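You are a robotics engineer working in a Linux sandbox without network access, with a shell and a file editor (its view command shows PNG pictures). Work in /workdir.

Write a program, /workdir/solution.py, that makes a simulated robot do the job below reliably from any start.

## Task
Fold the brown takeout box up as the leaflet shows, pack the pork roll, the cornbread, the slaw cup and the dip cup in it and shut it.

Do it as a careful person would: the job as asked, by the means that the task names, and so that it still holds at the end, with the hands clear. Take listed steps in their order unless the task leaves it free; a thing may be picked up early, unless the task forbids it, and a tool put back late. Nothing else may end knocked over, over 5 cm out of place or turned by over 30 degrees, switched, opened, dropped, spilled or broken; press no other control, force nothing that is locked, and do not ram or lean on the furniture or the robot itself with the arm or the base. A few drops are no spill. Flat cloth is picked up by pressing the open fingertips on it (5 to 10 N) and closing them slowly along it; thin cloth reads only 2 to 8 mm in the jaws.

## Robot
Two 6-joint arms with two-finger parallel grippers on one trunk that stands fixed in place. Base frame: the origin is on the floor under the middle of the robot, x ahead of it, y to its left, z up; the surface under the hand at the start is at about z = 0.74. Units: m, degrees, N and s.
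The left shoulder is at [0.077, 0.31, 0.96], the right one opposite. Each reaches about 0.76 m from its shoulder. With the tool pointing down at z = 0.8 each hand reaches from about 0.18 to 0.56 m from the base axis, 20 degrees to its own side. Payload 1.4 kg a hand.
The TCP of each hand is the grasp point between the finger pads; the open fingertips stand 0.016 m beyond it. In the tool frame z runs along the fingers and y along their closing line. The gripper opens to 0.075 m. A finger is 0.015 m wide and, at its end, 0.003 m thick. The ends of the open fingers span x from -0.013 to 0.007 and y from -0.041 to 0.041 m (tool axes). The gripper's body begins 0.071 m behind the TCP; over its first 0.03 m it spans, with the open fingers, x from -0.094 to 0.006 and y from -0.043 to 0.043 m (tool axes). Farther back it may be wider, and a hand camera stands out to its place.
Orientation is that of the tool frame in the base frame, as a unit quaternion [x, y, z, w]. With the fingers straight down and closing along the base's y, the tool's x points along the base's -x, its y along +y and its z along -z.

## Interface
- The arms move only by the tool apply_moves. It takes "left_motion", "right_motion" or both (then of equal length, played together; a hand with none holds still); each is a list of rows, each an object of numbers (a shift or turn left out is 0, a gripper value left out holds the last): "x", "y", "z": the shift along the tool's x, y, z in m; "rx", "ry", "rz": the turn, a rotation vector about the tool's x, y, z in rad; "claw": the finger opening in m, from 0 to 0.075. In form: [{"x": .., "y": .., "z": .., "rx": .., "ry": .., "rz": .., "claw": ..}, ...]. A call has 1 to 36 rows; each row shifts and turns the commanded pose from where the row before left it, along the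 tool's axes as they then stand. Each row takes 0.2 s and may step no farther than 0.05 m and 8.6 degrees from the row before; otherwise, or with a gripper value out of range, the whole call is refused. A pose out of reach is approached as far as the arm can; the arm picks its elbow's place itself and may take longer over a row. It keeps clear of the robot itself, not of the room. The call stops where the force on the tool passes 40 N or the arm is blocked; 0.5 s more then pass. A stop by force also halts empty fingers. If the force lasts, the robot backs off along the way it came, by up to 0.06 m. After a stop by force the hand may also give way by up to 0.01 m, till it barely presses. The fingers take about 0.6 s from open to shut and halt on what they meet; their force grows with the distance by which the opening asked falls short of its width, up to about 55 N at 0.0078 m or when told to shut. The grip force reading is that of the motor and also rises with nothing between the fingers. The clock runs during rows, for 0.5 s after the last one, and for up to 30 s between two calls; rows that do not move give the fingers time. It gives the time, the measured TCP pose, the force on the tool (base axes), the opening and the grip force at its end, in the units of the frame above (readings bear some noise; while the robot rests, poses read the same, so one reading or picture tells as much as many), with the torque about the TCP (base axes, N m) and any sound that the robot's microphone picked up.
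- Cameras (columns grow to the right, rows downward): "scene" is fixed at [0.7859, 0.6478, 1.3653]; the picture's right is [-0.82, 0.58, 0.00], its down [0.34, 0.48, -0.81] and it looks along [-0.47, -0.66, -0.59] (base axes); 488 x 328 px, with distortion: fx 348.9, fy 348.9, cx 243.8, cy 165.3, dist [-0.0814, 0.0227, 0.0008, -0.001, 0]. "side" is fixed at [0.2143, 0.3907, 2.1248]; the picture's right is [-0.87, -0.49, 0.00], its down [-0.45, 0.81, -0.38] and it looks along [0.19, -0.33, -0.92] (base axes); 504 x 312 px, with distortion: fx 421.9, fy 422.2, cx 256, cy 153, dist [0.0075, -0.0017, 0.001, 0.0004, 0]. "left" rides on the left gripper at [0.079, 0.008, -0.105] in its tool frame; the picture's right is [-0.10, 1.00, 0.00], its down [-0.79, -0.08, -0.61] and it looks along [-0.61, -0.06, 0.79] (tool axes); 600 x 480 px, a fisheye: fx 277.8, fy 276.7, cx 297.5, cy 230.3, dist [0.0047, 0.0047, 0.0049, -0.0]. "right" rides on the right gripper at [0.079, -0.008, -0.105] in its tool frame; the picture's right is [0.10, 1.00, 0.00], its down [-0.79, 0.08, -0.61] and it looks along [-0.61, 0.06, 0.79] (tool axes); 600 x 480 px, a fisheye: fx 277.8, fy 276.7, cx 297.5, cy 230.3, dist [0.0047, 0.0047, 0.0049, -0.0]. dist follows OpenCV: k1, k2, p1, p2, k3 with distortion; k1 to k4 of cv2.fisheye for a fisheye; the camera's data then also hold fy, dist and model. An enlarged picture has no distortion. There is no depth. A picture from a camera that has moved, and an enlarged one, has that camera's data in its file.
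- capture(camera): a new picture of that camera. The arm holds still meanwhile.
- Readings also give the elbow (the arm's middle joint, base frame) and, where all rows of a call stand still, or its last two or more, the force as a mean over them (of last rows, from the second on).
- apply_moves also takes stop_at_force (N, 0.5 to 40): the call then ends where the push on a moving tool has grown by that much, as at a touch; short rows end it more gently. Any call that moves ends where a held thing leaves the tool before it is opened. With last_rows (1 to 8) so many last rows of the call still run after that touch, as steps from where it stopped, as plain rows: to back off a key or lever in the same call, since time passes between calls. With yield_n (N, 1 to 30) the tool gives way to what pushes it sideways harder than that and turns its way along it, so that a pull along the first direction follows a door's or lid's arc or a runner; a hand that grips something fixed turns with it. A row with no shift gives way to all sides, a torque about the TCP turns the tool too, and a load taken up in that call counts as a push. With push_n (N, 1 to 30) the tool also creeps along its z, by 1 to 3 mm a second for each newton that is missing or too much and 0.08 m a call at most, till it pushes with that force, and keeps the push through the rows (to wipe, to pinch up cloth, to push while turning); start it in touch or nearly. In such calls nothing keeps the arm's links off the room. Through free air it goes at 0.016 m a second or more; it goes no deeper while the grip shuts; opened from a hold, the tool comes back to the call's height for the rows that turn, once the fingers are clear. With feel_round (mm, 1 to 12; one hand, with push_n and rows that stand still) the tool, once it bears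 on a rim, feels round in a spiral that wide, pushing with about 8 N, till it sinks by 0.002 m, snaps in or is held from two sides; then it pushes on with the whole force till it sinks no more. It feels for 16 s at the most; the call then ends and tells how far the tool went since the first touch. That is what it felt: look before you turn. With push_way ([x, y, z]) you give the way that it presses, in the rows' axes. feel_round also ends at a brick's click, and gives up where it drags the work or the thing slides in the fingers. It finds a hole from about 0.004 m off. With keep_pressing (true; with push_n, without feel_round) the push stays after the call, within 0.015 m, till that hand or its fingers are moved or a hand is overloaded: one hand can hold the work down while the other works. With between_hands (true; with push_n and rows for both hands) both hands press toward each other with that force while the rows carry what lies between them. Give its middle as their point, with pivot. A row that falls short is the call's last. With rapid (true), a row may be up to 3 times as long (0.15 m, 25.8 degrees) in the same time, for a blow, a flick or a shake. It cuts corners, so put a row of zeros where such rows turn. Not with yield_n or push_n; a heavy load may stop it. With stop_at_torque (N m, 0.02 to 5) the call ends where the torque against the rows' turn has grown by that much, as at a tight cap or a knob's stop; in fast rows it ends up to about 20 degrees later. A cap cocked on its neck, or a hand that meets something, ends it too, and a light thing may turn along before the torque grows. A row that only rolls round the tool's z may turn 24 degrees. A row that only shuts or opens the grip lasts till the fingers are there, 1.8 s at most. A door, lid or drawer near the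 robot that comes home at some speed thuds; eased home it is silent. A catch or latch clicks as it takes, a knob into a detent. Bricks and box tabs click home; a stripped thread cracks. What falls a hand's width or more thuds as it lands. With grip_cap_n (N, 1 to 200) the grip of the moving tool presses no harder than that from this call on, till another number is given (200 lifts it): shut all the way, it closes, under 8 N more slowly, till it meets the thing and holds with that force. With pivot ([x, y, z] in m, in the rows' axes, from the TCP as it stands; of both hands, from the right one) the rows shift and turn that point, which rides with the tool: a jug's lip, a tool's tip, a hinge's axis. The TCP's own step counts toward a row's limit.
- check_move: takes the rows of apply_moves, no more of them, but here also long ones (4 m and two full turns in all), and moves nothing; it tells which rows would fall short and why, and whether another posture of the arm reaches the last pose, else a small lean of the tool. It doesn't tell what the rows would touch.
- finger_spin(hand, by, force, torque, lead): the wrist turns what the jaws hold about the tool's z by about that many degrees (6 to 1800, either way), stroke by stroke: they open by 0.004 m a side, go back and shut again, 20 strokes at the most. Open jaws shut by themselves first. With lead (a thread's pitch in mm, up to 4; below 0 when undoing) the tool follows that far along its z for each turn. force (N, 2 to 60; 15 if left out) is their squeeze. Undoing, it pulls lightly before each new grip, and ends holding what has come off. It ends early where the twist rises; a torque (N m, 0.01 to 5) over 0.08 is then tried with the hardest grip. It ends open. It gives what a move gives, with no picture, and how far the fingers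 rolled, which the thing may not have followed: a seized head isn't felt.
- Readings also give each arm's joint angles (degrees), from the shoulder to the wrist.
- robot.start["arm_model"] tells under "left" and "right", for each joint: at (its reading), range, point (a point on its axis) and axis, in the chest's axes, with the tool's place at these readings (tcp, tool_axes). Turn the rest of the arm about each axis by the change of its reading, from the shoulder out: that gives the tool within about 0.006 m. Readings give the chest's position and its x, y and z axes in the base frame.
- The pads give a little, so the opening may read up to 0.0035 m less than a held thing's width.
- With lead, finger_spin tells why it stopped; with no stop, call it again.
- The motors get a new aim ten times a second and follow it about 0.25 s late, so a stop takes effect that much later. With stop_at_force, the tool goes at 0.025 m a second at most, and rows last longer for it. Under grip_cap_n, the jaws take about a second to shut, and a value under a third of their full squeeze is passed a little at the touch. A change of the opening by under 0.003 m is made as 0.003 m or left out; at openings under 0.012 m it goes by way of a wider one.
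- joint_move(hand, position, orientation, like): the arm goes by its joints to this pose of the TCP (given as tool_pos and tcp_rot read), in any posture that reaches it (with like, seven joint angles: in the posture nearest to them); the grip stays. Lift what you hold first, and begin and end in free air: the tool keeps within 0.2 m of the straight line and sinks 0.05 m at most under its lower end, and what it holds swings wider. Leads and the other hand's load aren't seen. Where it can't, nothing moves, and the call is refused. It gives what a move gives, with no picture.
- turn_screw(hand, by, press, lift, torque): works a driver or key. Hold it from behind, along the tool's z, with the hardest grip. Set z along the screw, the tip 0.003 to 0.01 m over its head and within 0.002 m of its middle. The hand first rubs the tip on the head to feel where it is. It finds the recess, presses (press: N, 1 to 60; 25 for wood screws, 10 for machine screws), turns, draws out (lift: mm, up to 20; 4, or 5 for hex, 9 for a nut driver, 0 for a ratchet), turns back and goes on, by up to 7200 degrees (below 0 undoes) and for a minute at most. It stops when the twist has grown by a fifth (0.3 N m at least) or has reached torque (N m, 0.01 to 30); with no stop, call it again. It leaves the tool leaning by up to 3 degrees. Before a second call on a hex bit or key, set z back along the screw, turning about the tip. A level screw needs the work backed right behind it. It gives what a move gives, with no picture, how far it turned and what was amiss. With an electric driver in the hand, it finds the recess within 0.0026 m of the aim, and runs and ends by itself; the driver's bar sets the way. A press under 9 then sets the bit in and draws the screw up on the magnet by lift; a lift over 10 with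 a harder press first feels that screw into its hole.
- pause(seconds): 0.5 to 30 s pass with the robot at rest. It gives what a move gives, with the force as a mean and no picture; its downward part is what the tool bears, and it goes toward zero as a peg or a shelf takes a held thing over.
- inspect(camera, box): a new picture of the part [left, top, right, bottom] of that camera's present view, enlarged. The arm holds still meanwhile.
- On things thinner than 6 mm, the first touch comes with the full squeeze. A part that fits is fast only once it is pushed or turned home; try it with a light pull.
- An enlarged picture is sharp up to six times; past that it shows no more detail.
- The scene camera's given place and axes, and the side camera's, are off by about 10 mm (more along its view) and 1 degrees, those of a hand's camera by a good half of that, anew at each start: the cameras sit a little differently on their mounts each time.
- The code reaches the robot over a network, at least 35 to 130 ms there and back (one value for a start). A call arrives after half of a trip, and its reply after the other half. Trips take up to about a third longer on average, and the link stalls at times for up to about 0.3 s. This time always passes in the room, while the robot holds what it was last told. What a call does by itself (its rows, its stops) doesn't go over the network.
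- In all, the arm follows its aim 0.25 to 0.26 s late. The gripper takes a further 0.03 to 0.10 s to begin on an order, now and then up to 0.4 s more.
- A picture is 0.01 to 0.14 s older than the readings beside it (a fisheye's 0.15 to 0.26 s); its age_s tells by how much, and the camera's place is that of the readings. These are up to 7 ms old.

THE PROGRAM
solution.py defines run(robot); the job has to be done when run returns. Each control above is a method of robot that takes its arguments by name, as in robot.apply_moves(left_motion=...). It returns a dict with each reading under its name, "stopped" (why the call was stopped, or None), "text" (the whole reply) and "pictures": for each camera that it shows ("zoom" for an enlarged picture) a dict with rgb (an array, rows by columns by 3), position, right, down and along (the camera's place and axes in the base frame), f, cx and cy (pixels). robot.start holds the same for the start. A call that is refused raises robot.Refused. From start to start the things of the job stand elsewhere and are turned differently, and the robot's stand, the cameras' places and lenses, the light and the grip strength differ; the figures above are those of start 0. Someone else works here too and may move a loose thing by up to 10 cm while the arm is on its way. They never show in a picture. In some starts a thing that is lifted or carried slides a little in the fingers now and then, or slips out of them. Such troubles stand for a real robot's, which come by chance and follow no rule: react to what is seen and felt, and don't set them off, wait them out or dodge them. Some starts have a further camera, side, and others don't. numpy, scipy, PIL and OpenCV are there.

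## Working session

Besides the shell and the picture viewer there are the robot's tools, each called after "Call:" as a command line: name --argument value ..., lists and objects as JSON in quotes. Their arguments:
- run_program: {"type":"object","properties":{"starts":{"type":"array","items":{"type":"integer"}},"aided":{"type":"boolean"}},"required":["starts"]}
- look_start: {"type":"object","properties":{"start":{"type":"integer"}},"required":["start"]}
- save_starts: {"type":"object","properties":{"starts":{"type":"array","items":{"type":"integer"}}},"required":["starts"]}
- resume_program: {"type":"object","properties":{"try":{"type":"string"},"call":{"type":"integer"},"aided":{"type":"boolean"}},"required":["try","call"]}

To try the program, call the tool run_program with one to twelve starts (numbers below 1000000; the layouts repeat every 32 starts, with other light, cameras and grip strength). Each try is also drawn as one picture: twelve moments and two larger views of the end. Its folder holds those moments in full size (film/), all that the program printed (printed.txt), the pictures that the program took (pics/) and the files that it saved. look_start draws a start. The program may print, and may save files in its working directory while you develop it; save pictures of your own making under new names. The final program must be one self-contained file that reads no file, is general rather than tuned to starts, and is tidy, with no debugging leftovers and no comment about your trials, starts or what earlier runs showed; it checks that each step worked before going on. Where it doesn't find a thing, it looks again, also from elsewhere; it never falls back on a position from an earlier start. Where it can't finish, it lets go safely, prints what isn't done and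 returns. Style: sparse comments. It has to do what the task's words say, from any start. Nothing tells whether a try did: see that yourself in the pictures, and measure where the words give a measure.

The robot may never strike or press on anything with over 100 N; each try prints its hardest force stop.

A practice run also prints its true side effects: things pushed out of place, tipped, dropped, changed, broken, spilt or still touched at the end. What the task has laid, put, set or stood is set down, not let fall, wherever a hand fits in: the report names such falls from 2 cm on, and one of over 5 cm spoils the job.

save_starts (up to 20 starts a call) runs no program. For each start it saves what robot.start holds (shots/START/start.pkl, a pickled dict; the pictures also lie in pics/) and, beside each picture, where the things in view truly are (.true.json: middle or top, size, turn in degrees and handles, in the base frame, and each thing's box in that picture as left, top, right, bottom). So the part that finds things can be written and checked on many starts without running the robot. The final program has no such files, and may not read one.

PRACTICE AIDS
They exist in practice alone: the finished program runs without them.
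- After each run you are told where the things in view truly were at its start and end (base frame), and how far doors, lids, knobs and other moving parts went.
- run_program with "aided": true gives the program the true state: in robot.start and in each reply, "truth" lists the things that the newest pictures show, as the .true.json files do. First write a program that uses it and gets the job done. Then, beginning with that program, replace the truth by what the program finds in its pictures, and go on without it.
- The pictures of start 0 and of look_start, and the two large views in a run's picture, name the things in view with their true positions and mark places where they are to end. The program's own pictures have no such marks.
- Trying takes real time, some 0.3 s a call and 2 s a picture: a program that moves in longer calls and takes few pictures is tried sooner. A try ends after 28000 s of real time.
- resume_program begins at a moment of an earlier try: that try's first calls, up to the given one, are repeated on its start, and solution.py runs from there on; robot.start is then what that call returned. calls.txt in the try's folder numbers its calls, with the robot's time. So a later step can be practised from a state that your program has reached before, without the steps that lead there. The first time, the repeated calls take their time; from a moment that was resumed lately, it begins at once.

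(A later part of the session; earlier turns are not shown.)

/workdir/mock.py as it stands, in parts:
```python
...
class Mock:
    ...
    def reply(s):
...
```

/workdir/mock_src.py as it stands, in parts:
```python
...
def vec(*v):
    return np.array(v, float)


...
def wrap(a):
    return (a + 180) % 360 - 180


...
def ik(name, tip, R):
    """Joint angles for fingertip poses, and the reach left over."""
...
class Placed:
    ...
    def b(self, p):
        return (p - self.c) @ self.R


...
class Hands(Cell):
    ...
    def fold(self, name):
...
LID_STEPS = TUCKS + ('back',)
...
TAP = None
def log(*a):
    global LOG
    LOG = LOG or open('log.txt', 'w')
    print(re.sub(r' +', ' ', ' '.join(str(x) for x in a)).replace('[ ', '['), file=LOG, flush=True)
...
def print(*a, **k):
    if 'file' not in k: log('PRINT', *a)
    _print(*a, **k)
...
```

```bash
cd /workdir && sed -n 590,700p runs/098_start60/log.txt | cut -c1-190
```

```text
 LOOK 1094 True err [1. 1. 0.5] front=89/90 top=81/? inner=102/? near=89/90 nbe=88/? nfe=90/90 far=90/? fbe=91/88 ffe=90/? fw=2/0 
 nip 0.96 far wing right top 40 [0. -0.1 -1. ] [0. -1. 0.1]
 glance right 84 1.00 81 [0.3 3. 0.6]
 1100 press A (-19.0 -0.1) B (58.0 -2.6) phi -1.9 w 75.0 sq 0.1 F 10 <421 37 143> fw=0
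 1101 close A (-16.1 -0.3) B (45.9 -2.7) phi -2.2 w 60.0 sq 7.0 F 11 <421 36 144> fw=0
 1102 load A (-18.0 -1.9) B (41.9 -4.3) phi -2.3 w 58.0 sq 14.5 F 21 <421 37 143> fw=1
 1103 r5 A (-18.5 -1.8) B (40.8 3.2) phi 4.9 w 57.5 sq 12.1 F 21 <421 37 143> fw=10
 1104 r10 A (-19.3 -1.8) B (38.9 8.5) phi 10.0 w 57.1 sq 10.3 F 21 <421 37 143> fw=17
 1105 r16 A (-19.8 -1.6) B (36.4 14.2) phi 15.7 w 56.4 sq 7.6 F 20 <421 37 143> fw=25
 1106 r22 A (-19.2 -1.3) B (34.1 19.3) phi 21.2 w 55.1 sq 10.7 F 20 <421 37 143> fw=32
 1107 r28 A (-21.0 -1.3) B (28.9 24.5) phi 27.3 w 54.1 sq 5.7 F 21 <421 38 143> fw=40
 1108 r34 A (-19.8 -1.8) B (24.7 27.1) phi 33.0 w 51.0 sq 9.3 F 23 <421 38 143> fw=46
 1109 r40 A (-17.8 -1.3) B (20.5 29.7) phi 39.1 w 47.3 sq 8.7 F 21 <421 39 142> fw=50
 !! 1110 apply_moves stopped in row 2 (right hand): the held thing left the tool; the commanded pose is now the measured one
 fit 0.97 486
 LOOK 1115 True err [1.4 1.1 0.3] front=89/90 top=81/? inner=102/? near=89/90 nbe=88/? nfe=90/90 far=90/? fbe=91/88 ffe=90/? fw=24/23 
 !! 1116 joint_move 
 pair 0.78 far wing right z [0.2 -0.3 -0.9] x [0.4 -0.8 0.3] pin [40. 230.] [-0. 0.6 -0.8]
 !! 1118 joint_move 
 glance left 69 0.99 68 [1.5 1.9 0.4]
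 pin left [-3.2 4.5 -3.5]
 glance right 54 1.00 51 [0.6 4.3 0.5]
 1132 fw 24 err [6 3 0] pin [-2 -2] <420 42 141> back=-0 lid=0 fw=26
 1133 fw 37 err [-3 2 -4] pin [-1 -1] <420 42 141> back=-0 lid=0 fw=33
 1134 fw 37 err [0 2 0] pin [-1 -1] <420 42 141> back=-0 lid=0 fw=38
 1135 fw 50 err [-5 1 -3] pin [-1 -1] <420 42 141> back=-0 lid=0 fw=44
 1136 fw 50 err [1 2 1] pin [-1 -1] <420 42 141> back=-0 lid=0 fw=52
 1137 fw 67 err [-3 1 0] pin [-1 -1] <420 42 141> back=-0 lid=0 fw=63
 1138 fw 67 err [1 1 2] pin [-1 -1] <420 42 141> back=-0 lid=0 fw=68
 1139 fw 83 err [6 0 2] pin [-1 -1] <420 42 141> back=-0 lid=0 fw=90
 1140 fw 100 err [-3 -3 -1] pin [-1 -1] <420 42 141> back=-0 lid=0 fw=94
 1141 fw 100 err [-2 -3 -1] pin [-1 0] <420 42 141> back=-0 lid=0 fw=96
 1142 fw 116 err [-1 -1 -1] pin [-1 -1] <420 42 141> back=-0 lid=0 fw=115
 1143 fw 132 err [1 0 -1] pin [-1 -1] <420 42 141> back=-0 lid=0 fw=135
 1144 fw 149 err [-1 0 0] pin [-1 -1] <420 42 141> back=-0 lid=0 fw=146
 1145 fw 165 err [-3 -2 1] pin [0 1] <420 42 141> back=-0 lid=0 fw=162
 held <420 42 141> near=90 nbe=85 far=90 fbe=88 fw=162
 fit 0.93 673
 LOOK 1156 True err [1.1 0.8 0.2] front=89/90 top=81/? inner=104/98 near=90/90 nbe=88/85 nfe=90/90 far=90/? fbe=91/? ffe=90/? fw=91/92 
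== near wing (try 1) call 1156 t 1602 cpu 264 [409.8 36.7 140.8]
 try near wing [550. 10. 134.8] cost 1.10 merit 0.81
 haul 0.98 left 1 [409.8 36.7 140.8] [550. 10. 134.8]
 glance left 161 0.96 158 [-1.4 -2.3 0.9]
 wall front 9.2 24.1 <422 44 141> front=90 top=82 inner=99 near=90 nbe=85 nfe=90 far=90 fbe=88 ffe=90
 left [0.8 -1.4 -1.2] <562 17 135> front=90 top=82 inner=99 near=90 nbe=85 nfe=90 far=90 fbe=88 ffe=90
 fit 0.97 763
 LOOK 1175 True err [0. -0.9 -0.3] front=89/? top=81/? inner=110/? near=90/90 nbe=88/85 nfe=90/90 far=90/? fbe=91/88 ffe=90/? fw=91/92 
 nip 1.00 near wing right top 40 [0. 0. -1.] [0. 1. 0.]
 glance right 62 1.00 61 [-0.3 -0.6 -0.7]
 1183 press A (-15.5 -0.1) B (61.1 -2.7) phi -2.0 w 74.6 sq 0.0 F 9 <562 17 135> nw=0
 1184 close A (-13.0 -0.8) B (47.0 -3.1) phi -2.2 w 58.1 sq 11.7 F 13 <560 17 134> nw=1
 1185 load A (-14.4 -1.8) B (45.4 -4.3) phi -2.4 w 57.8 sq 13.3 F 21 <560 17 134> nw=1
 1186 r5 A (-14.5 -1.6) B (44.8 3.1) phi 4.5 w 57.5 sq 11.7 F 19 <560 17 134> nw=10
 1187 r10 A (-15.0 -2.0) B (43.2 8.0) phi 9.8 w 57.0 sq 9.1 F 23 <560 17 134> nw=17
 1188 r16 A (-15.2 -2.1) B (41.1 13.2) phi 15.3 w 56.4 sq 14.0 F 22 <560 17 134> nw=25
 1189 r22 A (-15.8 -2.3) B (37.7 18.5) phi 21.2 w 55.4 sq 8.8 F 21 <560 17 134> nw=33
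 1190 r28 A (-14.4 -2.6) B (31.9 21.6) phi 27.6 w 50.3 sq 9.8 F 21 <561 17 134> nw=37
 fit 0.96 467
 LOOK 1195 True err [0.9 -0.3 0.5] front=89/? top=81/? inner=110/98 near=90/90 nbe=88/85 nfe=90/90 nw=13/13 far=90/? fbe=91/? ffe=90/? fw=91/92 WRONG ['inner']
 pair 0.81 near wing left z [-0.4 0.3 -0.9] x [0.1 1. 0.2] pin [-40. 230.] [0.3 0. -0.9]
 glance right 108 1.00 110 [0. 1.6 -0.2]
 pin right [0.5 -1.1 -3.6]
 glance left 78 0.97 74 [1. 1.6 -0.6]
 1205 nw 13 err [-4 -4 -2] pin [3 0] <564 16 136> back=-0 lid=0 nw=12
 1206 nw 26 err [3 -5 -5] pin [3 0] <564 16 136> back=-0 lid=0 nw=16
 1207 nw 26 err [2 -4 -4] pin [3 0] <564 16 136> back=-0 lid=0 nw=18
 1208 nw 39 err [6 -3 -7] pin [3 0] <564 16 136> back=-0 lid=0 nw=25
 1209 nw 39 err [3 -4 -3] pin [4 1] <564 16 136> back=-0 lid=0 nw=30
 1210 nw 39 err [1 -4 -1] pin [4 1] <564 16 136> back=-0 lid=0 nw=34
 !! 1211 apply_moves stopped in row 2 (left hand): the arm was blocked (hand on something outside); the commanded pose is now the measured one
PRINT Trouble at the step "near wing": the left arm was held up (stopped in row 2 (left hand): the arm was blocked (hand on something outside); the commanded pose is now the measured one)
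 !! 1212 joint_move 
 !! 1213 joint_move 
 fit 0.97 732
 LOOK 1222 True err [0.1 -0.2 -0.3] front=90/? top=81/? inner=110/? near=89/90 nbe=88/85 nfe=90/90 nw=15/16 far=90/? fbe=91/88 ffe=90/? fw=92/92 
== near wing (try 2) call 1222 t 1709 cpu 287 [552.9 9.7 136.3]
 pair 0.80 near wing left z [-0.4 0.3 -0.9] x [0.1 1. 0.2] pin [-40. 230.] [0.3 0. -0.9]
 glance right 106 1.00 108 [0.1 1. 0.1]
 pin right [-0.8 -1.8 -3.6]
 glance left 81 0.96 82 [1.5 2.4 -0.2]
 1235 nw 15 err [-5 -2 0] pin [4 -1] <564 16 137> back=-0 lid=0 nw=15
 1236 nw 28 err [4 -4 -5] pin [4 -1] <564 16 137> back=-0 lid=0 nw=16
 1237 nw 28 err [3 -3 -6] pin [5 0] <564 16 137> back=-0 lid=0 nw=16
 1238 nw 28 err [3 -3 -5] pin [5 0] <564 16 137> back=-0 lid=0 nw=16
 1239 nw 28 err [2 -4 -5] pin [5 0] <564 16 137> back=-0 lid=0 nw=17
 1240 nw 41 err [5 -3 -6] pin [4 0] <564 16 137> back=-0 lid=0 nw=27
 !! 1241 apply_moves stopped in row 2 (left hand): the arm was blocked (hand on something outside); the commanded pose is now the measured one
PRINT Trouble at the step "near wing": the left arm was held up (stopped in row 2 (left hand): the arm was blocked (hand on something outside); the commanded pose is now the measured one)
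 !! 1242 joint_move 
 !! 1243 joint_move 
 fit 0.97 744
 LOOK 1252 True err [-0.1 -0. -0.1] front=90/? top=81/? inner=110/? near=89/90 nbe=88/85 nfe=90/90 nw=15/16 far=90/? fbe=91/88 ffe=90/? fw=92/92 
== near wing (try 3) call 1252 t 1748 cpu 296 [552.6 9.8 136.4]
 try near wing [550. 50. 134.8] cost 1.13 merit 0.80
 haul 0.98 left 1 [552.6 9.8 136.4] [550. 50. 134.8]
 glance left 145 0.96 149 [-1.4 -2.1 3. ]
 wall front 9.0 23.5 <566 18 136> front=90 top=82 inner=98 near=90 nbe=85 nfe=90 far=90 fbe=88 ffe=90
 left [2.1 -0.4 2.3] <565 56 135> front=90 top=82 inner=98 near=90 nbe=85 nfe=90 far=90 fbe=88 ffe=90
 fit 0.97 778
 LOOK 1271 True err [0.4 0. 0.6] front=89/? top=81/? inner=109/98 near=90/90 nbe=88/85 nfe=90/90 nw=15/16 far=90/? fbe=91/? ffe=90/? fw=91/92 WRONG ['inner']
 pair 0.81 near wing left z [-0.4 0.2 -0.9] x [0. 1. 0.2] pin [-40. 230.] [0.3 0.1 -0.9]
 glance right 119 0.99 119 [-0.3 0.4 0.1]
 pin right [1.5 -1.1 -3.5]
 glance left 84 0.98 83 [1.5 1.9 -0.6]
 1282 nw 15 err [-5 -3 0] pin [4 0] <565 56 135> back=-0 lid=0 nw=16
 1283 nw 28 err [5 -3 -6] pin [3 -1] <565 56 135> back=-0 lid=0 nw=16
 1284 nw 28 err [4 -4 -4] pin [4 0] <565 56 135> back=-0 lid=0 nw=18
 1285 nw 28 err [3 -5 -3] pin [4 0] <565 56 135> back=-0 lid=0 nw=20
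 1286 nw 28 err [2 -5 -2] pin [4 0] <564 56 135> back=-0 lid=0 nw=21
 1287 nw 41 err [5 -3 -4] pin [3 0] <563 56 136> back=-0 lid=0 nw=30
 1288 nw 41 err [4 -2 -2] pin [2 1] <562 56 136> back=-0 lid=0 nw=33
```

```bash
cd /workdir && sed -n 505,620p runs/098_start61/log.txt | cut -c1-190; grep -n "def say" -A10 dbg/dbg.py
```

```text
 ease slaw cup 0.86
 carry 0.86 slaw cup left [2.9 -2.9 12. ] [0.3 -0.3 -0.9] [386.7 26.1 134.4] -31
 FOOD 886 slaw cup err [6.8 -0.9 0. ] 0.92 72 
 seen [-1.1 -1.7 0. ] 0.0
 shut 54.5 3.5 [-2. -0.1 -2.5] <561 228 760 -12 t0>
 leg 54.5 3.9 [-2.3 0.1 -8.9] <561 228 774 -12 t0>
 leg 54.5 4.0 [-5.8 2.8 -5.4] <374 33 833 -44 t1>
 glance left 150 0.89 167 [-2.3 -1.4 -1.5]
 down 54.5 [1. 1.1 -3.7] <382 32 764 -43 t2>
 FOOD 906 slaw cup err [0.9 0.6 0. ] 0.64 113 
 packed slaw cup [57.2 -28.1 -134.4]
 ease dip cup 0.64
 carry 0.64 dip cup right [3.4 0.9 11.5] [0.6 0.2 -0.8] [426.2 -14.1 134.4] -46
 FOOD 915 dip cup err [4.6 -0.3 0. ] 0.88 115 
 seen [2.8 2.8 0. ] 0.0
 shut 48.800000000000004 8.9 [1.7 0.1 3.4] <672 -261 756 80 t0>
 leg 48.800000000000004 9.0 [1.2 0.3 -5.2] <672 -261 767 80 t0>
 leg 48.800000000000004 7.9 [-1.5 0.9 0.4] <414 -4 830 35 t0>
 glance right 83 0.89 87 [-1.1 1. -2. ]
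 down 48.800000000000004 [-1.3 -2.9 1.1] <413 -7 762 35 t10>
 FOOD 935 dip cup err [2.2 2. 0. ] 0.95 64 
 packed dip cup [8.5 -24.2 -134.4]
== far wing (try 1) call 935 t 1358 cpu 225 [408. -32.8 134.4]
 nip 0.78 far wing right top 28 [0. -0.3 -1. ] [0. -1. 0.3]
 glance right 71 1.00 66 [2.9 3.2 -0.2]
 942 press A (-14.6 -0.5) B (62.3 -3.3) phi -2.1 w 74.9 sq 0.1 F 8 <401 -28 135> fw=0
 943 close A (-12.4 -0.6) B (47.0 -2.4) phi -1.7 w 57.4 sq 5.5 F 11 <402 -30 135> fw=0
 944 load A (-12.5 -2.3) B (44.6 -4.6) phi -2.2 w 55.1 sq 14.1 F 22 <402 -29 135> fw=0
 945 r5 A (-13.4 -1.7) B (43.1 3.2) phi 5.0 w 54.7 sq 10.9 F 20 <402 -29 135> fw=9
 946 r8 A (-13.7 -1.5) B (42.1 7.0) phi 8.6 w 54.5 sq 9.9 F 19 <402 -29 135> fw=14
 947 r12 A (-14.0 -1.8) B (40.8 10.2) phi 12.3 w 54.1 sq 7.6 F 20 <402 -29 135> fw=19
 948 r16 A (-13.0 -1.8) B (32.3 11.0) phi 15.8 w 45.0 sq 0.1 F 20 <402 -28 135> fw=5
 fit 0.99 413
 LOOK 953 True err [1.5 0.7 -0. ] front=90/? top=81/? inner=102/? near=91/90 nbe=83/84 nfe=90/90 far=88/89 fbe=86/85 ffe=90/? fw=6/5 
 pair 0.83 far wing right z [0.3 -0.2 -0.9] x [0.4 -0.9 0.3] pin [40. 230.] [-0.4 0.7 -0.6]
 glance left 66 0.69 84 [1.3 2. 1.2]
 pin left [5.2 1.3 -2.7]
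 glance right 51 0.91 55 [3.7 1. -0.4]
PRINT Trouble at the step "far wing": the card has slid away
 !! 968 joint_move 
 !! 969 joint_move 
 fit 0.99 617
 LOOK 978 True err [1.7 0.8 -0.4] front=89/90 top=81/? inner=102/98 near=90/90 nbe=83/84 nfe=90/90 far=89/? fbe=86/? ffe=90/? fw=5/5 
== far wing (try 2) call 978 t 1431 cpu 240 [405.9 -29.1 131.8]
 nip 0.74 far wing right top 28 [0. -0.4 -0.9] [0. -0.9 0.4]
 glance right 71 1.00 68 [3.4 2.2 0.2]
 984 press A (-18.4 -0.2) B (58.5 -3.1) phi -2.1 w 75.0 sq 0.1 F 9 <399 -25 132> fw=5
 985 close A (-16.4 -0.8) B (46.5 -2.6) phi -1.6 w 61.0 sq 3.5 F 11 <399 -26 132> fw=6
 986 load A (-14.8 -2.3) B (44.6 -3.9) phi -1.5 w 57.4 sq 11.6 F 21 <399 -25 132> fw=6
 987 r5 A (-14.7 -1.9) B (44.0 4.0) phi 5.7 w 57.0 sq 10.1 F 19 <399 -25 132> fw=14
 988 r8 A (-14.8 -1.8) B (43.2 7.6) phi 9.2 w 56.8 sq 8.9 F 21 <399 -25 132> fw=18
 989 r12 A (-14.5 -1.9) B (41.7 11.3) phi 13.2 w 55.7 sq 11.4 F 21 <399 -25 132> fw=20
 990 r16 A (-14.6 -1.9) B (40.1 15.0) phi 17.1 w 55.3 sq 9.2 F 21 <399 -25 132> fw=25
 991 r20 A (-16.0 -1.8) B (37.1 18.0) phi 20.4 w 54.7 sq 6.5 F 22 <399 -25 132> fw=29
 992 r24 A (-14.7 -1.8) B (34.4 20.8) phi 24.8 w 52.1 sq 9.8 F 21 <399 -24 132> fw=34
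 993 r28 A (-15.0 -2.2) B (31.9 23.5) phi 28.7 w 51.5 sq 6.8 F 23 <399 -24 132> fw=39
 fit 0.98 367
 LOOK 998 True err [1.4 -0.4 0.1] front=89/? top=81/? inner=102/? near=90/90 nbe=83/84 nfe=90/90 far=89/89 fbe=86/85 ffe=90/? fw=15/14 
 pair 0.80 far wing right z [0.5 -0.2 -0.9] x [0.2 1. -0.1] pin [40. 230.] [-0.4 0.7 -0.6]
 glance left 68 0.68 82 [1.1 2.6 2.2]
 pin left [3.6 0.1 -2. ]
 glance right 110 0.98 105 [3. 1.3 -0.7]
 1009 fw 15 err [27 14 0] pin [-21 -11] <398 -21 130> back=0 lid=0 fw=17
 1010 fw 28 err [16 11 0] pin [-21 -10] <398 -21 130> back=-0 lid=0 fw=22
PRINT Trouble at the step "far wing": the fingers have slipped over the edge of the far wing panel
 !! 1011 joint_move 
 !! 1012 joint_move 
 fit 0.95 745
 LOOK 1021 True err [1.7 0.1 -0.5] front=89/90 top=81/? inner=104/98 near=91/90 nbe=83/84 nfe=90/90 far=89/? fbe=86/? ffe=90/? fw=16/16 
== far wing (try 3) call 1021 t 1503 cpu 253 [404.9 -25.8 129.7]
 try far wing [550. 10. 134.7] cost 1.61 merit 0.80
 haul 0.97 left 1 [404.9 -25.8 129.7] [550. 10. 134.7]
 glance left 177 0.97 180 [-3.9 -1.2 0. ]
 wall front 8.9 34.0 <399 -20 130> front=90 top=82 inner=99 near=90 nbe=84 nfe=90 far=89 fbe=85 ffe=90
 left [-0.1 -2.4 0.3] <538 15 134> front=90 top=82 inner=99 near=90 nbe=84 nfe=90 far=89 fbe=85 ffe=90
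 fit 0.97 940
 LOOK 1041 True err [1.3 -0.9 -0.5] front=90/? top=81/? inner=110/? near=90/90 nbe=83/84 nfe=90/90 far=89/? fbe=86/85 ffe=90/? fw=16/16 
 pair 0.80 far wing right z [0.3 -0. -0.9] x [-0.1 1. -0.1] pin [40. 270.] [-0.3 0.4 -0.9]
 glance left 63 1.00 63 [2.3 2.2 0.6]
 pin left [-1. 3.9 -2.5]
 glance right 84 1.00 83 [0.5 0.7 -1.3]
 1056 fw 16 err [4 0 -2] pin [-2 0] <539 15 134> back=-0 lid=-0 fw=18
 1057 fw 29 err [-2 0 -6] pin [-2 0] <539 15 134> back=-0 lid=-0 fw=22
 1058 fw 42 err [-4 -1 -5] pin [-1 1] <539 15 134> back=-0 lid=-0 fw=35
 1059 fw 42 err [0 -1 0] pin [-2 0] <539 15 134> back=-0 lid=-0 fw=42
 1060 fw 55 err [0 -1 1] pin [-1 0] <539 15 134> back=-0 lid=-0 fw=56
 1061 fw 67 err [2 -1 3] pin [-1 0] <539 15 134> back=-0 lid=-0 fw=71
 1062 fw 83 err [0 0 3] pin [-1 0] <539 15 134> back=-0 lid=-0 fw=84
 1063 fw 100 err [-1 -1 2] pin [-1 1] <539 15 134> back=-0 lid=-0 fw=96
 1064 fw 116 err [1 0 -1] pin [-2 0] <539 15 134> back=-0 lid=-0 fw=116
 1065 fw 132 err [-1 0 -1] pin [-1 0] <539 15 134> back=-0 lid=-0 fw=131
 1066 fw 149 err [-2 0 0] pin [-1 0] <539 15 134> back=-0 lid=-0 fw=145
 1067 fw 165 err [-4 1 1] pin [0 0] <539 15 134> back=-0 lid=-0 fw=158
 held <539 15 134> near=90 nbe=84 far=89 fbe=85 fw=158
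 fit 0.97 838
 LOOK 1078 True err [0.9 -1. -0.5] front=90/? top=81/? inner=110/? near=90/90 nbe=83/84 nfe=90/90 far=89/? fbe=86/85 ffe=90/? fw=88/89 
== near wing (try 1) call 1078 t 1580 cpu 264 [545.1 9.2 133.6]
 nip 0.98 near wing right top 40 [0. 0. -1.] [0. 1. 0.]
 glance right 76 0.97 75 [1.1 1.3 -0.9]
 1085 press A (-17.2 -0.4) B (59.3 -2.8) phi -1.8 w 74.5 sq 0.0 F 10 <539 15 134> nw=0
 1086 close A (-14.4 -1.0) B (46.2 -3.4) phi -2.2 w 58.7 sq 8.8 F 14 <538 15 133> nw=1
 1087 load A (-15.5 -1.7) B (44.4 -4.5) phi -2.6 w 58.0 sq 12.9 F 21 <538 15 133> nw=1
 1088 r5 A (-15.9 -1.9) B (43.5 3.0) phi 4.7 w 57.6 sq 11.1 F 21 <538 15 134> nw=10
 1089 r10 A (-17.0 -2.1) B (41.4 8.0) phi 9.8 w 57.2 sq 8.5 F 20 <538 15 134> nw=17
 1090 r16 A (-15.1 -2.3) B (25.1 8.7) phi 15.2 w 39.7 sq 0.0 F 21 <539 15 134> nw=6
 fit 0.97 559
 LOOK 1095 True err [1.1 -1.1 -0.5] front=90/? top=81/? inner=110/? near=90/90 nbe=83/84 nfe=90/90 nw=7/6 far=89/? fbe=86/85 ffe=90/? fw=88/89 
 pair 0.84 near wing left z [-0.3 0.4 -0.9] x [-0.1 -0.9 -0.4] pin [-40. 230.] [0.3 0. -0.9]
 glance right 112 1.00 112 [0.8 0.9 -0.5]
 pin right [5.3 -0.3 -3.4]
 glance left 58 0.98 55 [0.9 0. 1.1]
 1110 nw 7 err [-7 1 -1] pin [4 0] <539 15 134> back=-0 lid=0 nw=6
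 1111 nw 20 err [1 2 -4] pin [4 0] <539 15 134> back=-0 lid=0 nw=10
 1112 nw 33 err [5 1 -5] pin [4 0] <539 15 134> back=-0 lid=0 nw=20
 1113 nw 33 err [3 2 -3] pin [4 0] <539 15 134> back=-0 lid=0 nw=22
 1114 nw 33 err [2 2 -1] pin [4 0] <539 15 134> back=-0 lid=0 nw=24
49:def say(arm, t, tip, slid):
50-    names = CHAIN if t.name == 'inner' else ['back', 'lid'] if t.name == 'lid' else ['back', 'lid', 'flap'] if isinstance(t, Cage) else [t.name]
51-    rel = {'near': ['near front ear'], 'far': ['far front ear']}.get(t.name, [t.name.split()[0]] if 'ear' in t.name.split() else ['back', 'lid'] if 'wing' in t.name else list(WALLS + FRONT_EARS) if t.name == 'inner' else [])
52-    if SAY: SAY(arm, t)
53-    log('    ', TAP.n, abbr(t.name), ' '.join('%.0f' % t.box.angles[n] for n in names), 'err', np.round((arm.pos - tip) @ t.box.R * 1000).astype(int), 'pin', np.round((slid @ t.box.R * 1000)[:2]).astype(int), tstr(list(names) + rel))
54-def st(tag, p, a):
55-    c, Q = a.pose(a.q); w = a.width; s = np.sign(Q[:, 1] @ p.M[:, 0]); d = Q[:, 1] * s * (w / 2 + 0.001)
56-    O = p.box.bent({p.name: 0}).hinge(p.name)[0]; c = c + Q[:, 0] * p.corner
57-    f = lambda v: '(%.1f %.1f)' % tuple(((v - O) @ p.M * 1000)[::2])
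58-    log('    ', TAP.n, tag, 'A', f(c - d), 'B', f(c + d), 'phi %.1f' % np.degrees(np.arcsin(unit(d)[2])), 'w %.1f' % (w * 1e3), 'sq', a.squeeze, 'F %.0f' % norm(vec(*a.reply.get(a.name + '_wrist_force', ZERO))), tstr(CHAIN if p.name == 'inner' else p.name))
59-class Pk(pickle.Pickler):
```

```bash
cd /workdir && ls runs/098_start60 | head -40; grep -n -E "^ *(1233|1234|1235|1236|1237|1238|1239|1240|1241)\b" runs/098_start60/calls.txt | cut -c1-400; sed -n 1,48p dbg/dbg.py | cut -c1-220; cat /tmp/m7.txt /tmp/m10.txt | tail
```

```text
calls.txt
ck_1001.pkl
ck_1031.pkl
ck_1077.pkl
ck_1156.pkl
ck_1222.pkl
ck_1252.pkl
ck_1313.pkl
ck_177.pkl
ck_267.pkl
ck_301.pkl
ck_354.pkl
ck_385.pkl
ck_417.pkl
ck_468.pkl
ck_561.pkl
ck_64.pkl
ck_693.pkl
ck_740.pkl
ck_779.pkl
ck_825.pkl
ck_851.pkl
film
film.png
log.txt
notes.pkl
pics
printed.txt
settle.txt
solution.py
1233:1233 1729.2 s apply_moves
1234:1234 1730.0 s apply_moves
1235:1235 1731.8 s apply_moves
1236:1236 1732.8 s apply_moves
1237:1237 1733.9 s apply_moves
1238:1238 1734.9 s apply_moves
1239:1239 1735.9 s apply_moves
1240:1240 1736.9 s apply_moves
1241:1241 1738.5 s apply_moves


import pickle, time, sys, traceback, resource
np.set_printoptions(suppress=True, linewidth=220, precision=1)
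LOG = None
SETTLE = open("settle.txt", "w", buffering=1)
TAP = None
def log(*a):
    global LOG
    LOG = LOG or open('log.txt', 'w')
    print(re.sub(r' +', ' ', ' '.join(str(x) for x in a)).replace('[ ', '['), file=LOG, flush=True)
LONG = {'back wall': 'back', 'right back ear': 'near back ear', 'right side': 'near', 'left back ear': 'far back ear', 'lid': 'lid', 'left side': 'far', 'right lid wing': 'near wing', 'front wall': 'front',
        'left lid wing': 'far wing', 'right front ear': 'near front ear', 'wall top': 'top', 'inner wall': 'inner', 'left front ear': 'far front ear', 'lid flap': 'flap'}
def abbr(n): return ''.join(w[0] for w in n.split()) if ' ' in n else n
class Tap:
    def __init__(s, robot, n=0):
        s.r, s.start, s.Refused, s.n, s.t = robot, robot.start, robot.Refused, n, 0
        s.now, s.known, s.off, s.last = {}, {}, None, robot.start
        s.take(robot.start, True)
        for p in s.start.get('pictures', {}).values(): p['call'] = 0
    def take(s, r, moved):
        if moved: s.now = {}
        for t in r.get('truth') or []:
            if t['name'] == 'brown takeout box': s.now['box'] = (*t['centre'][:2], t['yaw'], t['tilt'])
            elif 'now' in t: s.now[LONG[t['name'][18:]]] = t['now']
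            elif t['name'] in Food.KINDS: s.now[t['name']] = (*t['centre'], t['yaw'], t['tilt'])
        s.known.update(s.now)
    def __getattr__(s, name):
        def call(**kw):
            try: r = getattr(s.r, name)(**kw)
            except s.Refused as e:
                log('REFUSED', name, e); raise
            s.n += 1; s.last = r; s.t = r.get('t', s.t)
            s.take(r, name not in ('capture', 'inspect'))
            for p in (r.get('pictures') or {}).values(): p['call'] = s.n
            if name not in ('capture', 'inspect'):
                x = ' | '.join(l for l in r['text'].split('\n') if not l.startswith(('t:', 'left_', 'right_', 'left joints', 'right joints', 'chest', 'stops so far', 'truth')))[:330]
                if r.get('stopped') or 'heard' in x or 'out of reach' in x or name == 'joint_move': log('  !!', s.n, name, x)
            return r
        return call
def tstr(name=None):
    o = TAP.now; b = o.get('box')
    out = f"<{b[0]*1000:.0f} {b[1]*1000:.0f} {b[2] % 360:.0f}{' t%d' % b[3] if b[3] else ''}> " if b else ''
    keys = [k for k in NAMES if k in o and (k in name if isinstance(name, (list, tuple)) else k == name if name else abs(o[k]) > 1.6)]
    return out + ' '.join(f'{abbr(k)}={o[k]:.0f}' for k in keys)
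def fstr(name):
    f = TAP.now.get(name)
    return '<%.0f %.0f %.0f %.0f t%.0f>' % (f[0] * 1000, f[1] * 1000, f[2] * 1000, f[3], f[4]) if f else '<?>'
```

```bash
cd /workdir && ls runs/098_start60/pics | tail -30; ls runs/098_start60/film; cat ld.py; sed -n 59,140p dbg/dbg.py | cut -c1-200; cat /tmp/m7.txt /tmp/m10.txt | tail
```

```text
906_zoom.json
906_zoom.png
907_right.json
907_right.png
908_left.json
908_left.png
914_zoom.json
914_zoom.png
915_zoom.json
915_zoom.png
916_left.json
916_left.png
935_left.json
935_left.png
954_left.json
954_left.png
963_left.json
963_left.png
970_zoom.json
970_zoom.png
971_zoom.json
971_zoom.png
972_left.json
972_left.png
978_zoom.json
978_zoom.png
979_zoom.json
979_zoom.png
980_left.json
980_left.png
00_0s.png
01_55s.png
02_105s.png
03_155s.png
04_258s.png
05_398s.png
06_641s.png
07_839s.png
08_1038s.png
09_1213s.png
10_1493s.png
11_1834s.png
import sys,os
_argv=sys.argv[:]; sys.argv=sys.argv[:1]
exec(open('/workdir/mock.py').read().split("if __name__")[0])
os.chdir('/workdir'); sys.argv=_argv
def notes(run):
    f=open(f'/workdir/runs/{run}/notes.pkl','rb')
    while True:
        try: yield Un(f).load()
        except EOFError: return
class Pk(pickle.Pickler):
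    def persistent_id(s, o):
        if isinstance(o, type) and globals().get(o.__name__) is o and o.__module__ == Box.__module__: return o.__name__
        if o is TAP and o is not None: return 'TAP'
class Un(pickle.Unpickler):
    def persistent_load(s, k): return globals()[k]
NOTES = None
def note(kind, **data):
    global NOTES
    NOTES = NOTES or open('notes.pkl', 'wb')
    if 'shots' in data: data['shots'] = [(*s.args, {k: v for k, v in s.lens.items() if k != 'rgb'}) for s in data['shots']]
    Pk(NOTES).dump(dict(data, kind=kind, call=TAP.n, truth=dict(TAP.now), known=dict(TAP.known), off=TAP.off)); NOTES.flush()
OVERRIDE = True
def true_pose():
    b = TAP.now.get('box')
    return None if b is None or TAP.off is None else vec(*b[:3]) + TAP.off
def judge(cell, seen):
    box, p = cell.box, true_pose()
    if p is None:
        log('  LOOK', TAP.n, seen, box.pose * [1000, 1000, 1], ' '.join('%s=%.0f' % (abbr(k), v) for k, v in box.angles.items() if v)); return seen
    e = box.pose - p; e[2] = wrap(e[2])
    bad = norm(e[:2]) > 0.008 or abs(e[2]) > 2.5 or not seen
    true = dict(TAP.now)
    if 'top' in true and 'inner' in true: true['inner'] += true['top'] - box.angles['top']
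    else: true.pop('inner', None)
    true.pop('top', None)
    wrong = [k for k in NAMES if k in true and abs(true[k] - box.angles[k]) > (8 if k != 'inner' or true[k] < 120 else 30)]
    log('  LOOK', TAP.n, seen, 'err', e * [1000, 1000, 1], ' '.join('%s=%.0f/%s' % (abbr(k), v, '%.0f' % true[k] if k in true else '?') for k, v in box.angles.items() if v or abs(true.get(k, 0)) > 2),
    if OVERRIDE:
        if bad: box.set(*p)
        box.angles.update({k: true[k] for k in wrong})
        return True
    return seen
def judge_food(cell, name, found, near, spread, floor):
    f = TAP.now.get(name)
    if TAP.off is None and 'box' in TAP.known:
        TAP.off = cell.box.pose - TAP.known['box'][:3]; TAP.off[2] = wrap(TAP.off[2]); log('  off', TAP.off * [1000, 1000, 1])
    if f is None:
        log('  FOOD', TAP.n, name, found and found.pose * [1000, 1000, 1], found and '%.2f %.0f' % found.fit); return found
    true = Food(name, *(vec(*f[:2]) + TAP.off[:2]), f[3], floor)
    there = (np.abs(true.c - near)[:2] < spread).all()
    e = None
    if found:
        e = found.pose - true.pose; per = true.turns()[1]; e[2] = 0 if true.round else (e[2] + per / 2) % per - per / 2
    bad = there != bool(found) and (not found or norm(e[:2]) > 0.015) or found and (norm(e[:2]) > 0.015 or abs(e[2]) > 10)
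    log('  FOOD', TAP.n, name, 'err', None if e is None else e * [1000, 1000, 1], found and '%.2f %.0f' % found.fit, 'WRONG' * bool(bad), '' if there else 'not there')
    return (true if there else None) if bad and OVERRIDE else found
class Halt(Exception): pass
HALT = lambda job, step: False
def checkpoint(job, step):
    log('== %s (try %d) call %d t %.0f cpu %.0f' % (step, job.tries[step] + 1, TAP.n, TAP.t, time.process_time()), job.box.pose * [1000, 1000, 1])
    with open('ck_%d.pkl' % TAP.n, 'wb') as f:
        pics = job.lenses; job.lenses = {k: dict(p, rgb=np.broadcast_to(np.uint8(0), p['rgb'].shape).shape) for k, p in pics.items()}
        Pk(f).dump((job, TAP.n, TAP.off, TAP.known, RANDOM.bit_generator.state)); job.lenses = pics
    if HALT(job, step): raise Halt()
def load_job(path):
    job, TAP.n, TAP.off, TAP.known, RANDOM.bit_generator.state = Un(open(path, 'rb')).load()
    for step in STEPS: job.tries.setdefault(step, 0); job.shunned.setdefault(step, [])
    job.lenses = {k: dict(p, rgb=np.zeros(p['rgb'], np.uint8)) for k, p in job.lenses.items()}
    return job
RESUME = SAY = None
VARY = lambda down, inward, edge: (inward, edge)
EXTRA = None
_print = print
def print(*a, **k):
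    if 'file' not in k: log('PRINT', *a)
    _print(*a, **k)
def run(robot):
    global TAP
    TAP = Tap(robot)
    global RESUME
    if isinstance(RESUME, dict): RESUME = next((p for t, p in RESUME.items() if abs(t - robot.start['t']) < 1.01), None)
    job = load_job(RESUME) if RESUME else Job(TAP)
    try:
        try:
            if not RESUME: job.survey()
            EXTRA(job) if EXTRA else job.work()
        except (Failed, robot.Refused) as reason:
            print(f'Stopped: {reason}. Not done: {", ".join(job.left())}.')
            job.free_hands()
    except Halt: pass
    except Exception: log(traceback.format_exc())
```

```bash
cd /workdir && cat build.py && cat > /tmp/tail1.py <<'EOF'
OVERRIDE = False
RESUME = '/workdir/runs/098_start60/ck_1222.pkl'
def SAY(arm, t):
    qc = ik(arm.name, *arm.cmd)[0]
    log('      q', arm.q, 'cmd-q', wrap(qc - arm.q), 'dpos', (arm.cmd[0] - arm.raw[0]) @ t.box.R * 1000, 'F', vec(*arm.reply[arm.name + '_wrist_force']) @ t.box.R, 'T', vec(*arm.reply[arm.name + '_wrist_torque']) * 10, 'tip', t.box.b(arm.pos) * 1000)
    if t.box.angles[t.name] < 45:
        TAP.capture(camera='right')
def EXTRA(job):
    job.stages = [list(LID_STEPS), ['shut']]
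    job.focus = vec(0, 0.2, 0.02)
    try:
        job.fold('near wing')
    except Failed as e:
        print(e)
        TAP.capture(camera='scene'); TAP.capture(camera='left'); TAP.capture(camera='right')
EOF
./build.py dev "$(cat /tmp/tail1.py)"; sed -n 1220,1223p runs/098_start60/calls.txt
```

```text
#!/usr/bin/env python3
# build.py dev [tail text from stdin] | final
import sys, glob, re
src = ''.join(open(f).read() for f in sorted(glob.glob('/workdir/src/?_*.py')))
def dev(tail=''): return src + open('/workdir/dbg/dbg.py').read() + tail
def final(): return ''.join(l for l in src.splitlines(True) if not l.rstrip().endswith('#D'))
if __name__ == '__main__':
    text = final() if sys.argv[1] == 'final' else dev(' '.join(sys.argv[2:]).replace('\\n', '\n') + '\n')
    compile(text, 'solution.py', 'exec')
    open('/workdir/solution.py', 'w').write(text); print(len(text.splitlines()), 'lines')
2968 lines
1220 1709.1 s inspect
1221 1709.2 s capture
1222 1709.3 s capture
1223 1719.6 s apply_moves
```

Call:
resume_program --try "098_start60" --call 1222 --aided true

```text
start 60: the program ran to its end; ended at 1768 s after 56 calls; force stops 0; side effects: none; picture: runs/099_start60/film.png
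truly, at the start (base frame, m): brown takeout box middle [0.275, -0.156, 0.741], turned 137.0 degrees; pork roll middle [0.482, 0.102, 0.759], turned -139.0 degrees; brown takeout box inside top [0.274, -0.158, 0.743], turned 137.0 degrees; cornbread middle [0.602, 0.153, 0.757], turned -13.0 degrees; slaw cup middle [0.664, -0.028, 0.76], turned -15.0 degrees; dip cup middle [0.589, -0.117, 0.756], turned -11.0 degrees; brown takeout box left side middle [0.368, -0.244, 0.741], turned to 0.0 degrees (shut 90.0, open 0.0); brown takeout box left front ear middle [0.449, -0.158, 0.741], turned to -0.0 degrees (shut 90.0, open 0.0); brown takeout box front wall middle [0.356, -0.07, 0.741], turned to -0.0 degrees (shut 90.0, open 0.0); brown takeout box wall top middle [0.376, -0.048, 0.741], turned to -0.0 degrees (shut 90.0, open 0.0); brown takeout box left back ear middle [0.288, -0.33, 0.741], turned to 0.0 degrees (shut 90.0, open 0.0); brown takeout box inner wall middle [0.396, -0.027, 0.741], turned to -0.0 degrees (shut 90.0, open 0.0); brown takeout box back wall middle [0.194, -0.242, 0.741], turned to -0.0 degrees (shut 90.0, open 0.0); brown takeout box right side middle [0.181, -0.069, 0.741], turned to 0.0 degrees (shut 90.0, open 0.0); leaflet middle [0.479, -0.429, 0.873], turned -132.0 degrees; brown takeout box right front ear middle [0.262, 0.017, 0.741], turned to -0.0 degrees (shut 90.0, open 0.0)
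truly, at the end (base frame, m): brown takeout box middle [0.56, 0.015, 0.741], turned 138.0 degrees; pork roll middle [0.524, -0.025, 0.762], turned 137.0 degrees; brown takeout box inside top [0.559, 0.014, 0.743], turned 138.0 degrees; cornbread middle [0.531, 0.077, 0.76], turned -41.0 degrees; slaw cup middle [0.615, -0.004, 0.763], turned 48.0 degrees; dip cup middle [0.571, 0.03, 0.759], turned -50.0 degrees; leaflet middle [0.479, -0.429, 0.873], turned -132.0 degrees; brown takeout box right back ear middle [0.446, -0.004, 0.768], turned to 84.7 degrees (shut 90.0, open 0.0); brown takeout box lid flap middle [0.333, -0.237, 0.742], turned to 0.2 degrees (shut 90.0, open 0.0); brown takeout box right side middle [0.485, 0.083, 0.768], turned to 89.7 degrees (shut 90.0, open 0.0); brown takeout box right lid wing middle [0.332, -0.095, 0.762], turned to 92.6 degrees (shut 90.0, open 0.0); brown takeout box left lid wing middle [0.475, -0.224, 0.762], turned to 91.6 degrees (shut 90.0, open 0.0); brown takeout box lid middle [0.405, -0.156, 0.741], turned to -0.0 degrees (shut 90.0, open 0.0); brown takeout box back wall middle [0.481, -0.072, 0.741], turned to 0.0 degrees (shut 90.0, open 0.0); brown takeout box right front ear middle [0.566, 0.129, 0.768], turned to 89.6 degrees (shut 90.0, open 0.0); brown takeout box left back ear middle [0.554, -0.099, 0.768], turned to 88.2 degrees (shut 90.0, open 0.0)
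truly, parts that move: brown takeout box left side turns from 90 (shut) to 0 (open) degrees: 0 at the start, 0 to 159.1 on the way, 89.6 at the end; brown takeout box left front ear turns from 90 (shut) to 0 (open) degrees: -0 at the start, -71 to 157.5 on the way, 89.6 at the end; brown takeout box front wall turns from 90 (shut) to 0 (open) degrees: -0 at the start, -1.7 to 91.5 on the way, 89.5 at the end; brown takeout box wall top turns from 90 (shut) to 0 (open) degrees: -0 at the start, -0 to 97.6 on the way, 81.4 at the end; brown takeout box left back ear turns from 90 (shut) to 0 (open) degrees: 0 at the start, -71 to 160 on the way, 88.2 at the end; brown takeout box inner wall turns from 90 (shut) to 0 (open) degrees: -0 at the start, -1 to 109.6 on the way, 97.7 at the end; brown takeout box back wall turns from 90 (shut) to 0 (open) degrees: -0 at the start, -0.9 to 0.4 on the way, 0 at the end; brown takeout box right side turns from 90 (shut) to 0 (open) degrees: 0 at the start, 0 to 159.1 on the way, 89.7 at the end
```

```bash
cd /workdir; cat runs/099_start60/log.txt | cut -c1-220; cat /tmp/m7.txt /tmp/m10.txt | tail; ls runs/099_start60/pics
```

```text
 pair 0.80 near wing left z [-0.4 0.3 -0.9] x [0.1 1. 0.2] pin [-40. 230.] [0.3 0. -0.9]
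 glance right 105 1.00 109 [0.1 1.1 -0. ]
 pin right [-1.9 -0.7 -3.7]
 glance left 82 0.99 76 [1.7 2.2 0.1]
 q [-45.7 36.6 123.5 -10.1 -12.4 -85.3] cmd-q [-0.1 0.2 -0.7 -5.5 0.8 -1. ] dpos [-25.4 -0.7 13.8] F [4.6 -1.2 4.5] T [1.1 0.1 0. ] tip [139. 223.4 4.6]
 1236 nw 15 err [-4 -3 0] pin [3 0] <564 16 137> back=-0 lid=0 nw=15
 q [-45.6 36.7 122.6 -8.5 -12.5 -85.3] cmd-q [-0. -0.3 -2.6 -4.4 0.6 -0.8] dpos [-36.1 -0.5 24.3] F [7. -1.6 1.2] T [-0.1 -1. 0.7] tip [138.4 222.6 5.3]
 1238 nw 28 err [4 -4 -5] pin [3 0] <564 16 137> back=-0 lid=0 nw=16
 q [-45.8 36.6 121.3 -5.9 -12. -85.4] cmd-q [-0.4 -0.6 -2.4 -7. 0.9 -1.6] dpos [-45.2 2.2 32. ] F [9.7 -2.1 1.4] T [-0.2 -0.1 0. ] tip [138.2 222.9 6. ]
 1240 nw 28 err [3 -4 -4] pin [3 0] <564 16 137> back=-0 lid=0 nw=17
 q [-46.1 36.6 120.9 -5.2 -10.9 -85.6] cmd-q [-0.5 -1. -2.7 -7.8 0.7 -2. ] dpos [-51.5 4.7 39.9] F [9.1 -2.3 0.1] T [-0.2 -0.7 -0.2] tip [138. 222.3 4.9]
 1242 nw 28 err [3 -5 -6] pin [4 0] <564 16 137> back=-0 lid=0 nw=15
 q [-46.4 36.5 120.5 -4.2 -10.2 -85.9] cmd-q [-0.7 -1.5 -2.9 -8.6 0.5 -2.4] dpos [-56.4 7.8 47.3] F [9.7 -4.2 -1.2] T [-0.2 -0.4 -0.5] tip [137.8 222.3 4.6]
 1244 nw 28 err [3 -5 -6] pin [4 1] <564 16 137> back=-0 lid=0 nw=14
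 q [-47. 35.7 118.6 -0.2 -8.8 -86.6] cmd-q [-0.7 -1.7 -3.1 -8.6 -1.1 -1.9] dpos [-56.9 12.5 51.3] F [7.6 -3.1 -1.6] T [0.4 -0.7 -0.3] tip [136. 222.8 10.6]
 1246 nw 41 err [7 -5 -8] pin [3 1] <564 16 137> back=-0 lid=0 nw=22
 q [-47.1 35.4 116.8 2.6 -8.8 -86.7] cmd-q [-0.9 -1.7 -3.3 -11.3 -0.5 -2.6] dpos [-67. 13.9 59.4] F [10.3 -4.8 -0.7] T [0.6 -0.3 -0.1] tip [132.6 223.5 16.1]
 1248 nw 41 err [4 -5 -3] pin [3 1] <563 16 137> back=-0 lid=0 nw=30
 q [-47.5 35.4 115.8 3.8 -8.4 -87.3] cmd-q [-0.9 -1.5 -3.1 -11.9 -0.6 -2.4] dpos [-67.2 14.6 58.2] F [13. -4.2 1. ] T [0.1 -0.5 0.1] tip [130.5 225.9 18. ]
 1250 nw 41 err [3 -3 -1] pin [2 1] <562 16 137> back=-0 lid=0 nw=33
 q [-47.7 35.5 115.5 3.7 -8.5 -87.3] cmd-q [-0.8 -1.2 -3.2 -11.5 -0.6 -2.4] dpos [-65.9 13.6 55.6] F [12.3 -3.7 2.1] T [1.8 0.2 0.8] tip [129.1 227.3 18.5]
 1252 nw 41 err [2 -2 0] pin [1 2] <561 15 138> back=-0 lid=0 nw=34
 q [-47.6 35.5 113.2 6.5 -8.6 -87.3] cmd-q [-0.7 -0.6 -3.5 -11.9 -1. -2.1] dpos [-66.9 13.8 53.5] F [13.3 -4.2 2.3] T [1.6 -0.8 1.4] tip [123.6 227.9 25. ]
 1253 nw 54 err [4 -1 -1] pin [1 2] <560 15 138> back=-0 lid=0 nw=45
 q [-47.3 35.5 112. 4.1 -9.4 -87.3] cmd-q [-0.6 -0.2 -2.7 -9.1 -0.5 -1.7] dpos [-50.1 10.4 40.3] F [7.8 -0.7 -1.4] T [0.8 1.5 -0.5] tip [106.3 229.2 35.5]
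 1254 nw 54 err [-13 1 10] pin [0 2] <560 15 138> back=-0 lid=0 nw=73
 q [-47.6 35.4 113.8 -1.7 -9.2 -87.7] cmd-q [-0.4 -1.2 -0.5 -5.4 -1. -1.1] dpos [-24.7 8.4 28.2] F [0.8 -1.2 -0.3] T [1.3 0. 0.5] tip [97. 231.6 38.2]
 1255 nw 54 err [-22 3 13] pin [0 2] <560 15 138> back=-0 lid=0 nw=88
 q [-47.9 34.5 118.9 -5.1 -10.4 -87.8] cmd-q [-0.3 -1.1 -0.1 -1.6 -0.9 -0. ] dpos [-8.8 5.5 14. ] F [0.3 -2.2 0.5] T [0.5 -0.6 0.2] tip [118. 235.5 29. ]
 1256 nw 54 err [1 7 3] pin [-2 1] <560 15 138> back=-0 lid=0 nw=57
 q [-47.1 35.3 115.6 -2. -11.5 -86.7] cmd-q [0.1 0.5 -1. -2.6 -1. -0. ] dpos [-14.1 3.3 8.8] F [6.1 -0.2 0.7] T [-0.2 -0.9 0.9] tip [109.2 233.2 33.5]
 1257 nw 67 err [1 5 4] pin [-2 1] <560 15 138> back=-0 lid=0 nw=70
 q [-46.6 37. 113.3 -0.9 -12.8 -86. ] cmd-q [0.2 0.5 -1.8 -2.9 0.4 -0.3] dpos [-21.5 -2.1 11. ] F [7.6 1. 1.2] T [0.3 0. 0.8] tip [103.6 233.2 30.9]
 1258 nw 83 err [5 5 0] pin [-1 1] <560 15 138> back=-0 lid=0 nw=76
 q [-46.2 37.6 112.2 -0. -13.4 -85.4] cmd-q [0.5 0.2 -1.8 -4.3 1.1 -0.5] dpos [-28.9 -6.2 16.4] F [9.1 0.1 2.5] T [0.9 0.2 0.5] tip [101.7 232.5 30.6]
 1259 nw 83 err [3 4 -1] pin [-1 1] <560 15 138> back=-0 lid=0 nw=79
 q [-46. 37.9 111.5 0.6 -13.9 -85.1] cmd-q [0.8 0. -1.8 -5.1 1.4 -0.5] dpos [-32.6 -9.7 19.2] F [5.5 1.2 -0.1] T [0.4 1. -0.1] tip [100.2 231.7 31. ]
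 1260 nw 83 err [1 4 0] pin [-1 1] <560 15 138> back=-0 lid=0 nw=82
 q [-45.7 39.3 109.1 1.7 -14.4 -84.7] cmd-q [1. 0.2 -2. -4.5 2.4 -0.4] dpos [-32.9 -14.6 16.7] F [9.7 1.3 1.8] T [0.1 0.2 0.8] tip [92.6 231.3 30.6]
 1261 nw 100 err [1 3 -2] pin [0 1] <560 15 138> back=-0 lid=0 nw=96
 q [-45.5 40.6 106.4 3.9 -14.8 -84.1] cmd-q [1.1 0.6 -1.7 -4. 3.2 -0.6] dpos [-28.8 -18.1 9. ] F [8.7 2.1 3. ] T [0.1 0.6 0.2] tip [87.1 231. 29.5]
 1262 nw 116 err [5 3 -3] pin [-1 1] <560 15 138> back=-0 lid=0 nw=108
 q [-45.4 41.5 104.8 5. -14.8 -84.1] cmd-q [1.4 0.2 -1.7 -4.6 3.3 -0.4] dpos [-32. -21.4 13.2] F [8.5 3.7 2.1] T [0. 0. 0.1] tip [83.2 230.3 28.4]
 1263 nw 116 err [1 2 -4] pin [0 1] <560 15 138> back=-0 lid=0 nw=115
 q [-45.2 43.2 101.7 7.8 -15.4 -83.2] cmd-q [1.4 0.7 -1. -3.7 4.1 -0.5] dpos [-23.3 -23.5 1.1] F [9.2 2.2 3.4] T [-0.6 0.4 -0.2] tip [79.2 230.5 25.8]
 1264 nw 132 err [7 3 -3] pin [-1 1] <560 15 138> back=-0 lid=0 nw=124
 q [-45.1 43.9 100.3 9.2 -15.4 -83.1] cmd-q [1.5 0.7 -1.2 -4.2 4.2 -0.4] dpos [-27.2 -25.6 3.6] F [6.8 2.3 2.4] T [-0.3 0.7 -0.7] tip [77.1 229.7 24.7]
 1265 nw 132 err [4 2 -4] pin [-1 1] <560 15 138> back=-0 lid=0 nw=129
 q [-45. 46. 97.4 10.9 -15.8 -82.6] cmd-q [1.5 1.4 -0.9 -2.4 4.6 -0.4] dpos [-16.6 -26.6 -8.4] F [9.7 4.2 3.9] T [0.1 -0.3 0.5] tip [72.2 230. 19. ]
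 1266 nw 149 err [7 2 -3] pin [-1 1] <560 15 138> back=-0 lid=0 nw=143
 q [-44.9 48.6 94.2 13. -16.1 -82.5] cmd-q [1.5 1.9 -0.5 -1.2 4.7 0.2] dpos [-6.5 -27.2 -18. ] F [6.8 2.7 5.5] T [0.1 0.4 -0.3] tip [67.6 230.2 10.5]
 1267 nw 165 err [8 2 -3] pin [-2 1] <560 15 138> back=-0 lid=0 nw=162
 held <560 15 138> near=90 nbe=85 nw=162 far=90 fbe=88 fw=92
 fit 0.97 762
 LOOK 1278 True err [0.3 0.4 0.1] front=90/? top=81/? inner=110/? near=88/90 nbe=88/85 nfe=90/90 nw=93/93 far=90/? fbe=91/88 ffe=90/? fw=91/92 
END call 1278 t 1767.3 cpu 11 mem 141 front=90 top=81 inner=98 back=0 lid=-0 flap=0 near=90 nbe=85 nfe=90 nw=93 far=90 fbe=88 ffe=90 fw=92
7 ok t 873 calls 535 cpu 123 S:slaw S:dip  D89 near far H55 ffe nfe H82 fbe H72 nbe H102 inner top H189 S:pork P:pork P:corn P:slaw P:dip  pack fw H161 nw flap H146 back H100 shut
Trouble at the step "inner": the inner panel stays flat
10 ok t 924 calls 598 cpu 165 S:slaw S:dip  D147 near H43 far H20 ffe nfe S:corn S:pork H141 fbe nbe H198 !INNER S:pork H28 H45 inner top S:pork H261 P:pork S:corn P:corn P:slaw P:dip  pack fw H126 nw flap H102 back H60 shut
1286_left.json
1286_left.png
1289_right.json
1289_right.png
1296_left.json
1296_left.png
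1300_right.json
1300_right.png
1302_right.json
1302_right.png
1304_right.json
1304_right.png
1306_right.json
1306_right.png
1308_right.json
1308_right.png
1310_right.json
1310_right.png
1312_right.json
1312_right.png
1314_right.json
1314_right.png
1316_right.json
1316_right.png
1340_zoom.json
1340_zoom.png
1341_zoom.json
1341_zoom.png
1342_right.json
1342_right.png
1343_left.json
1343_left.png
```

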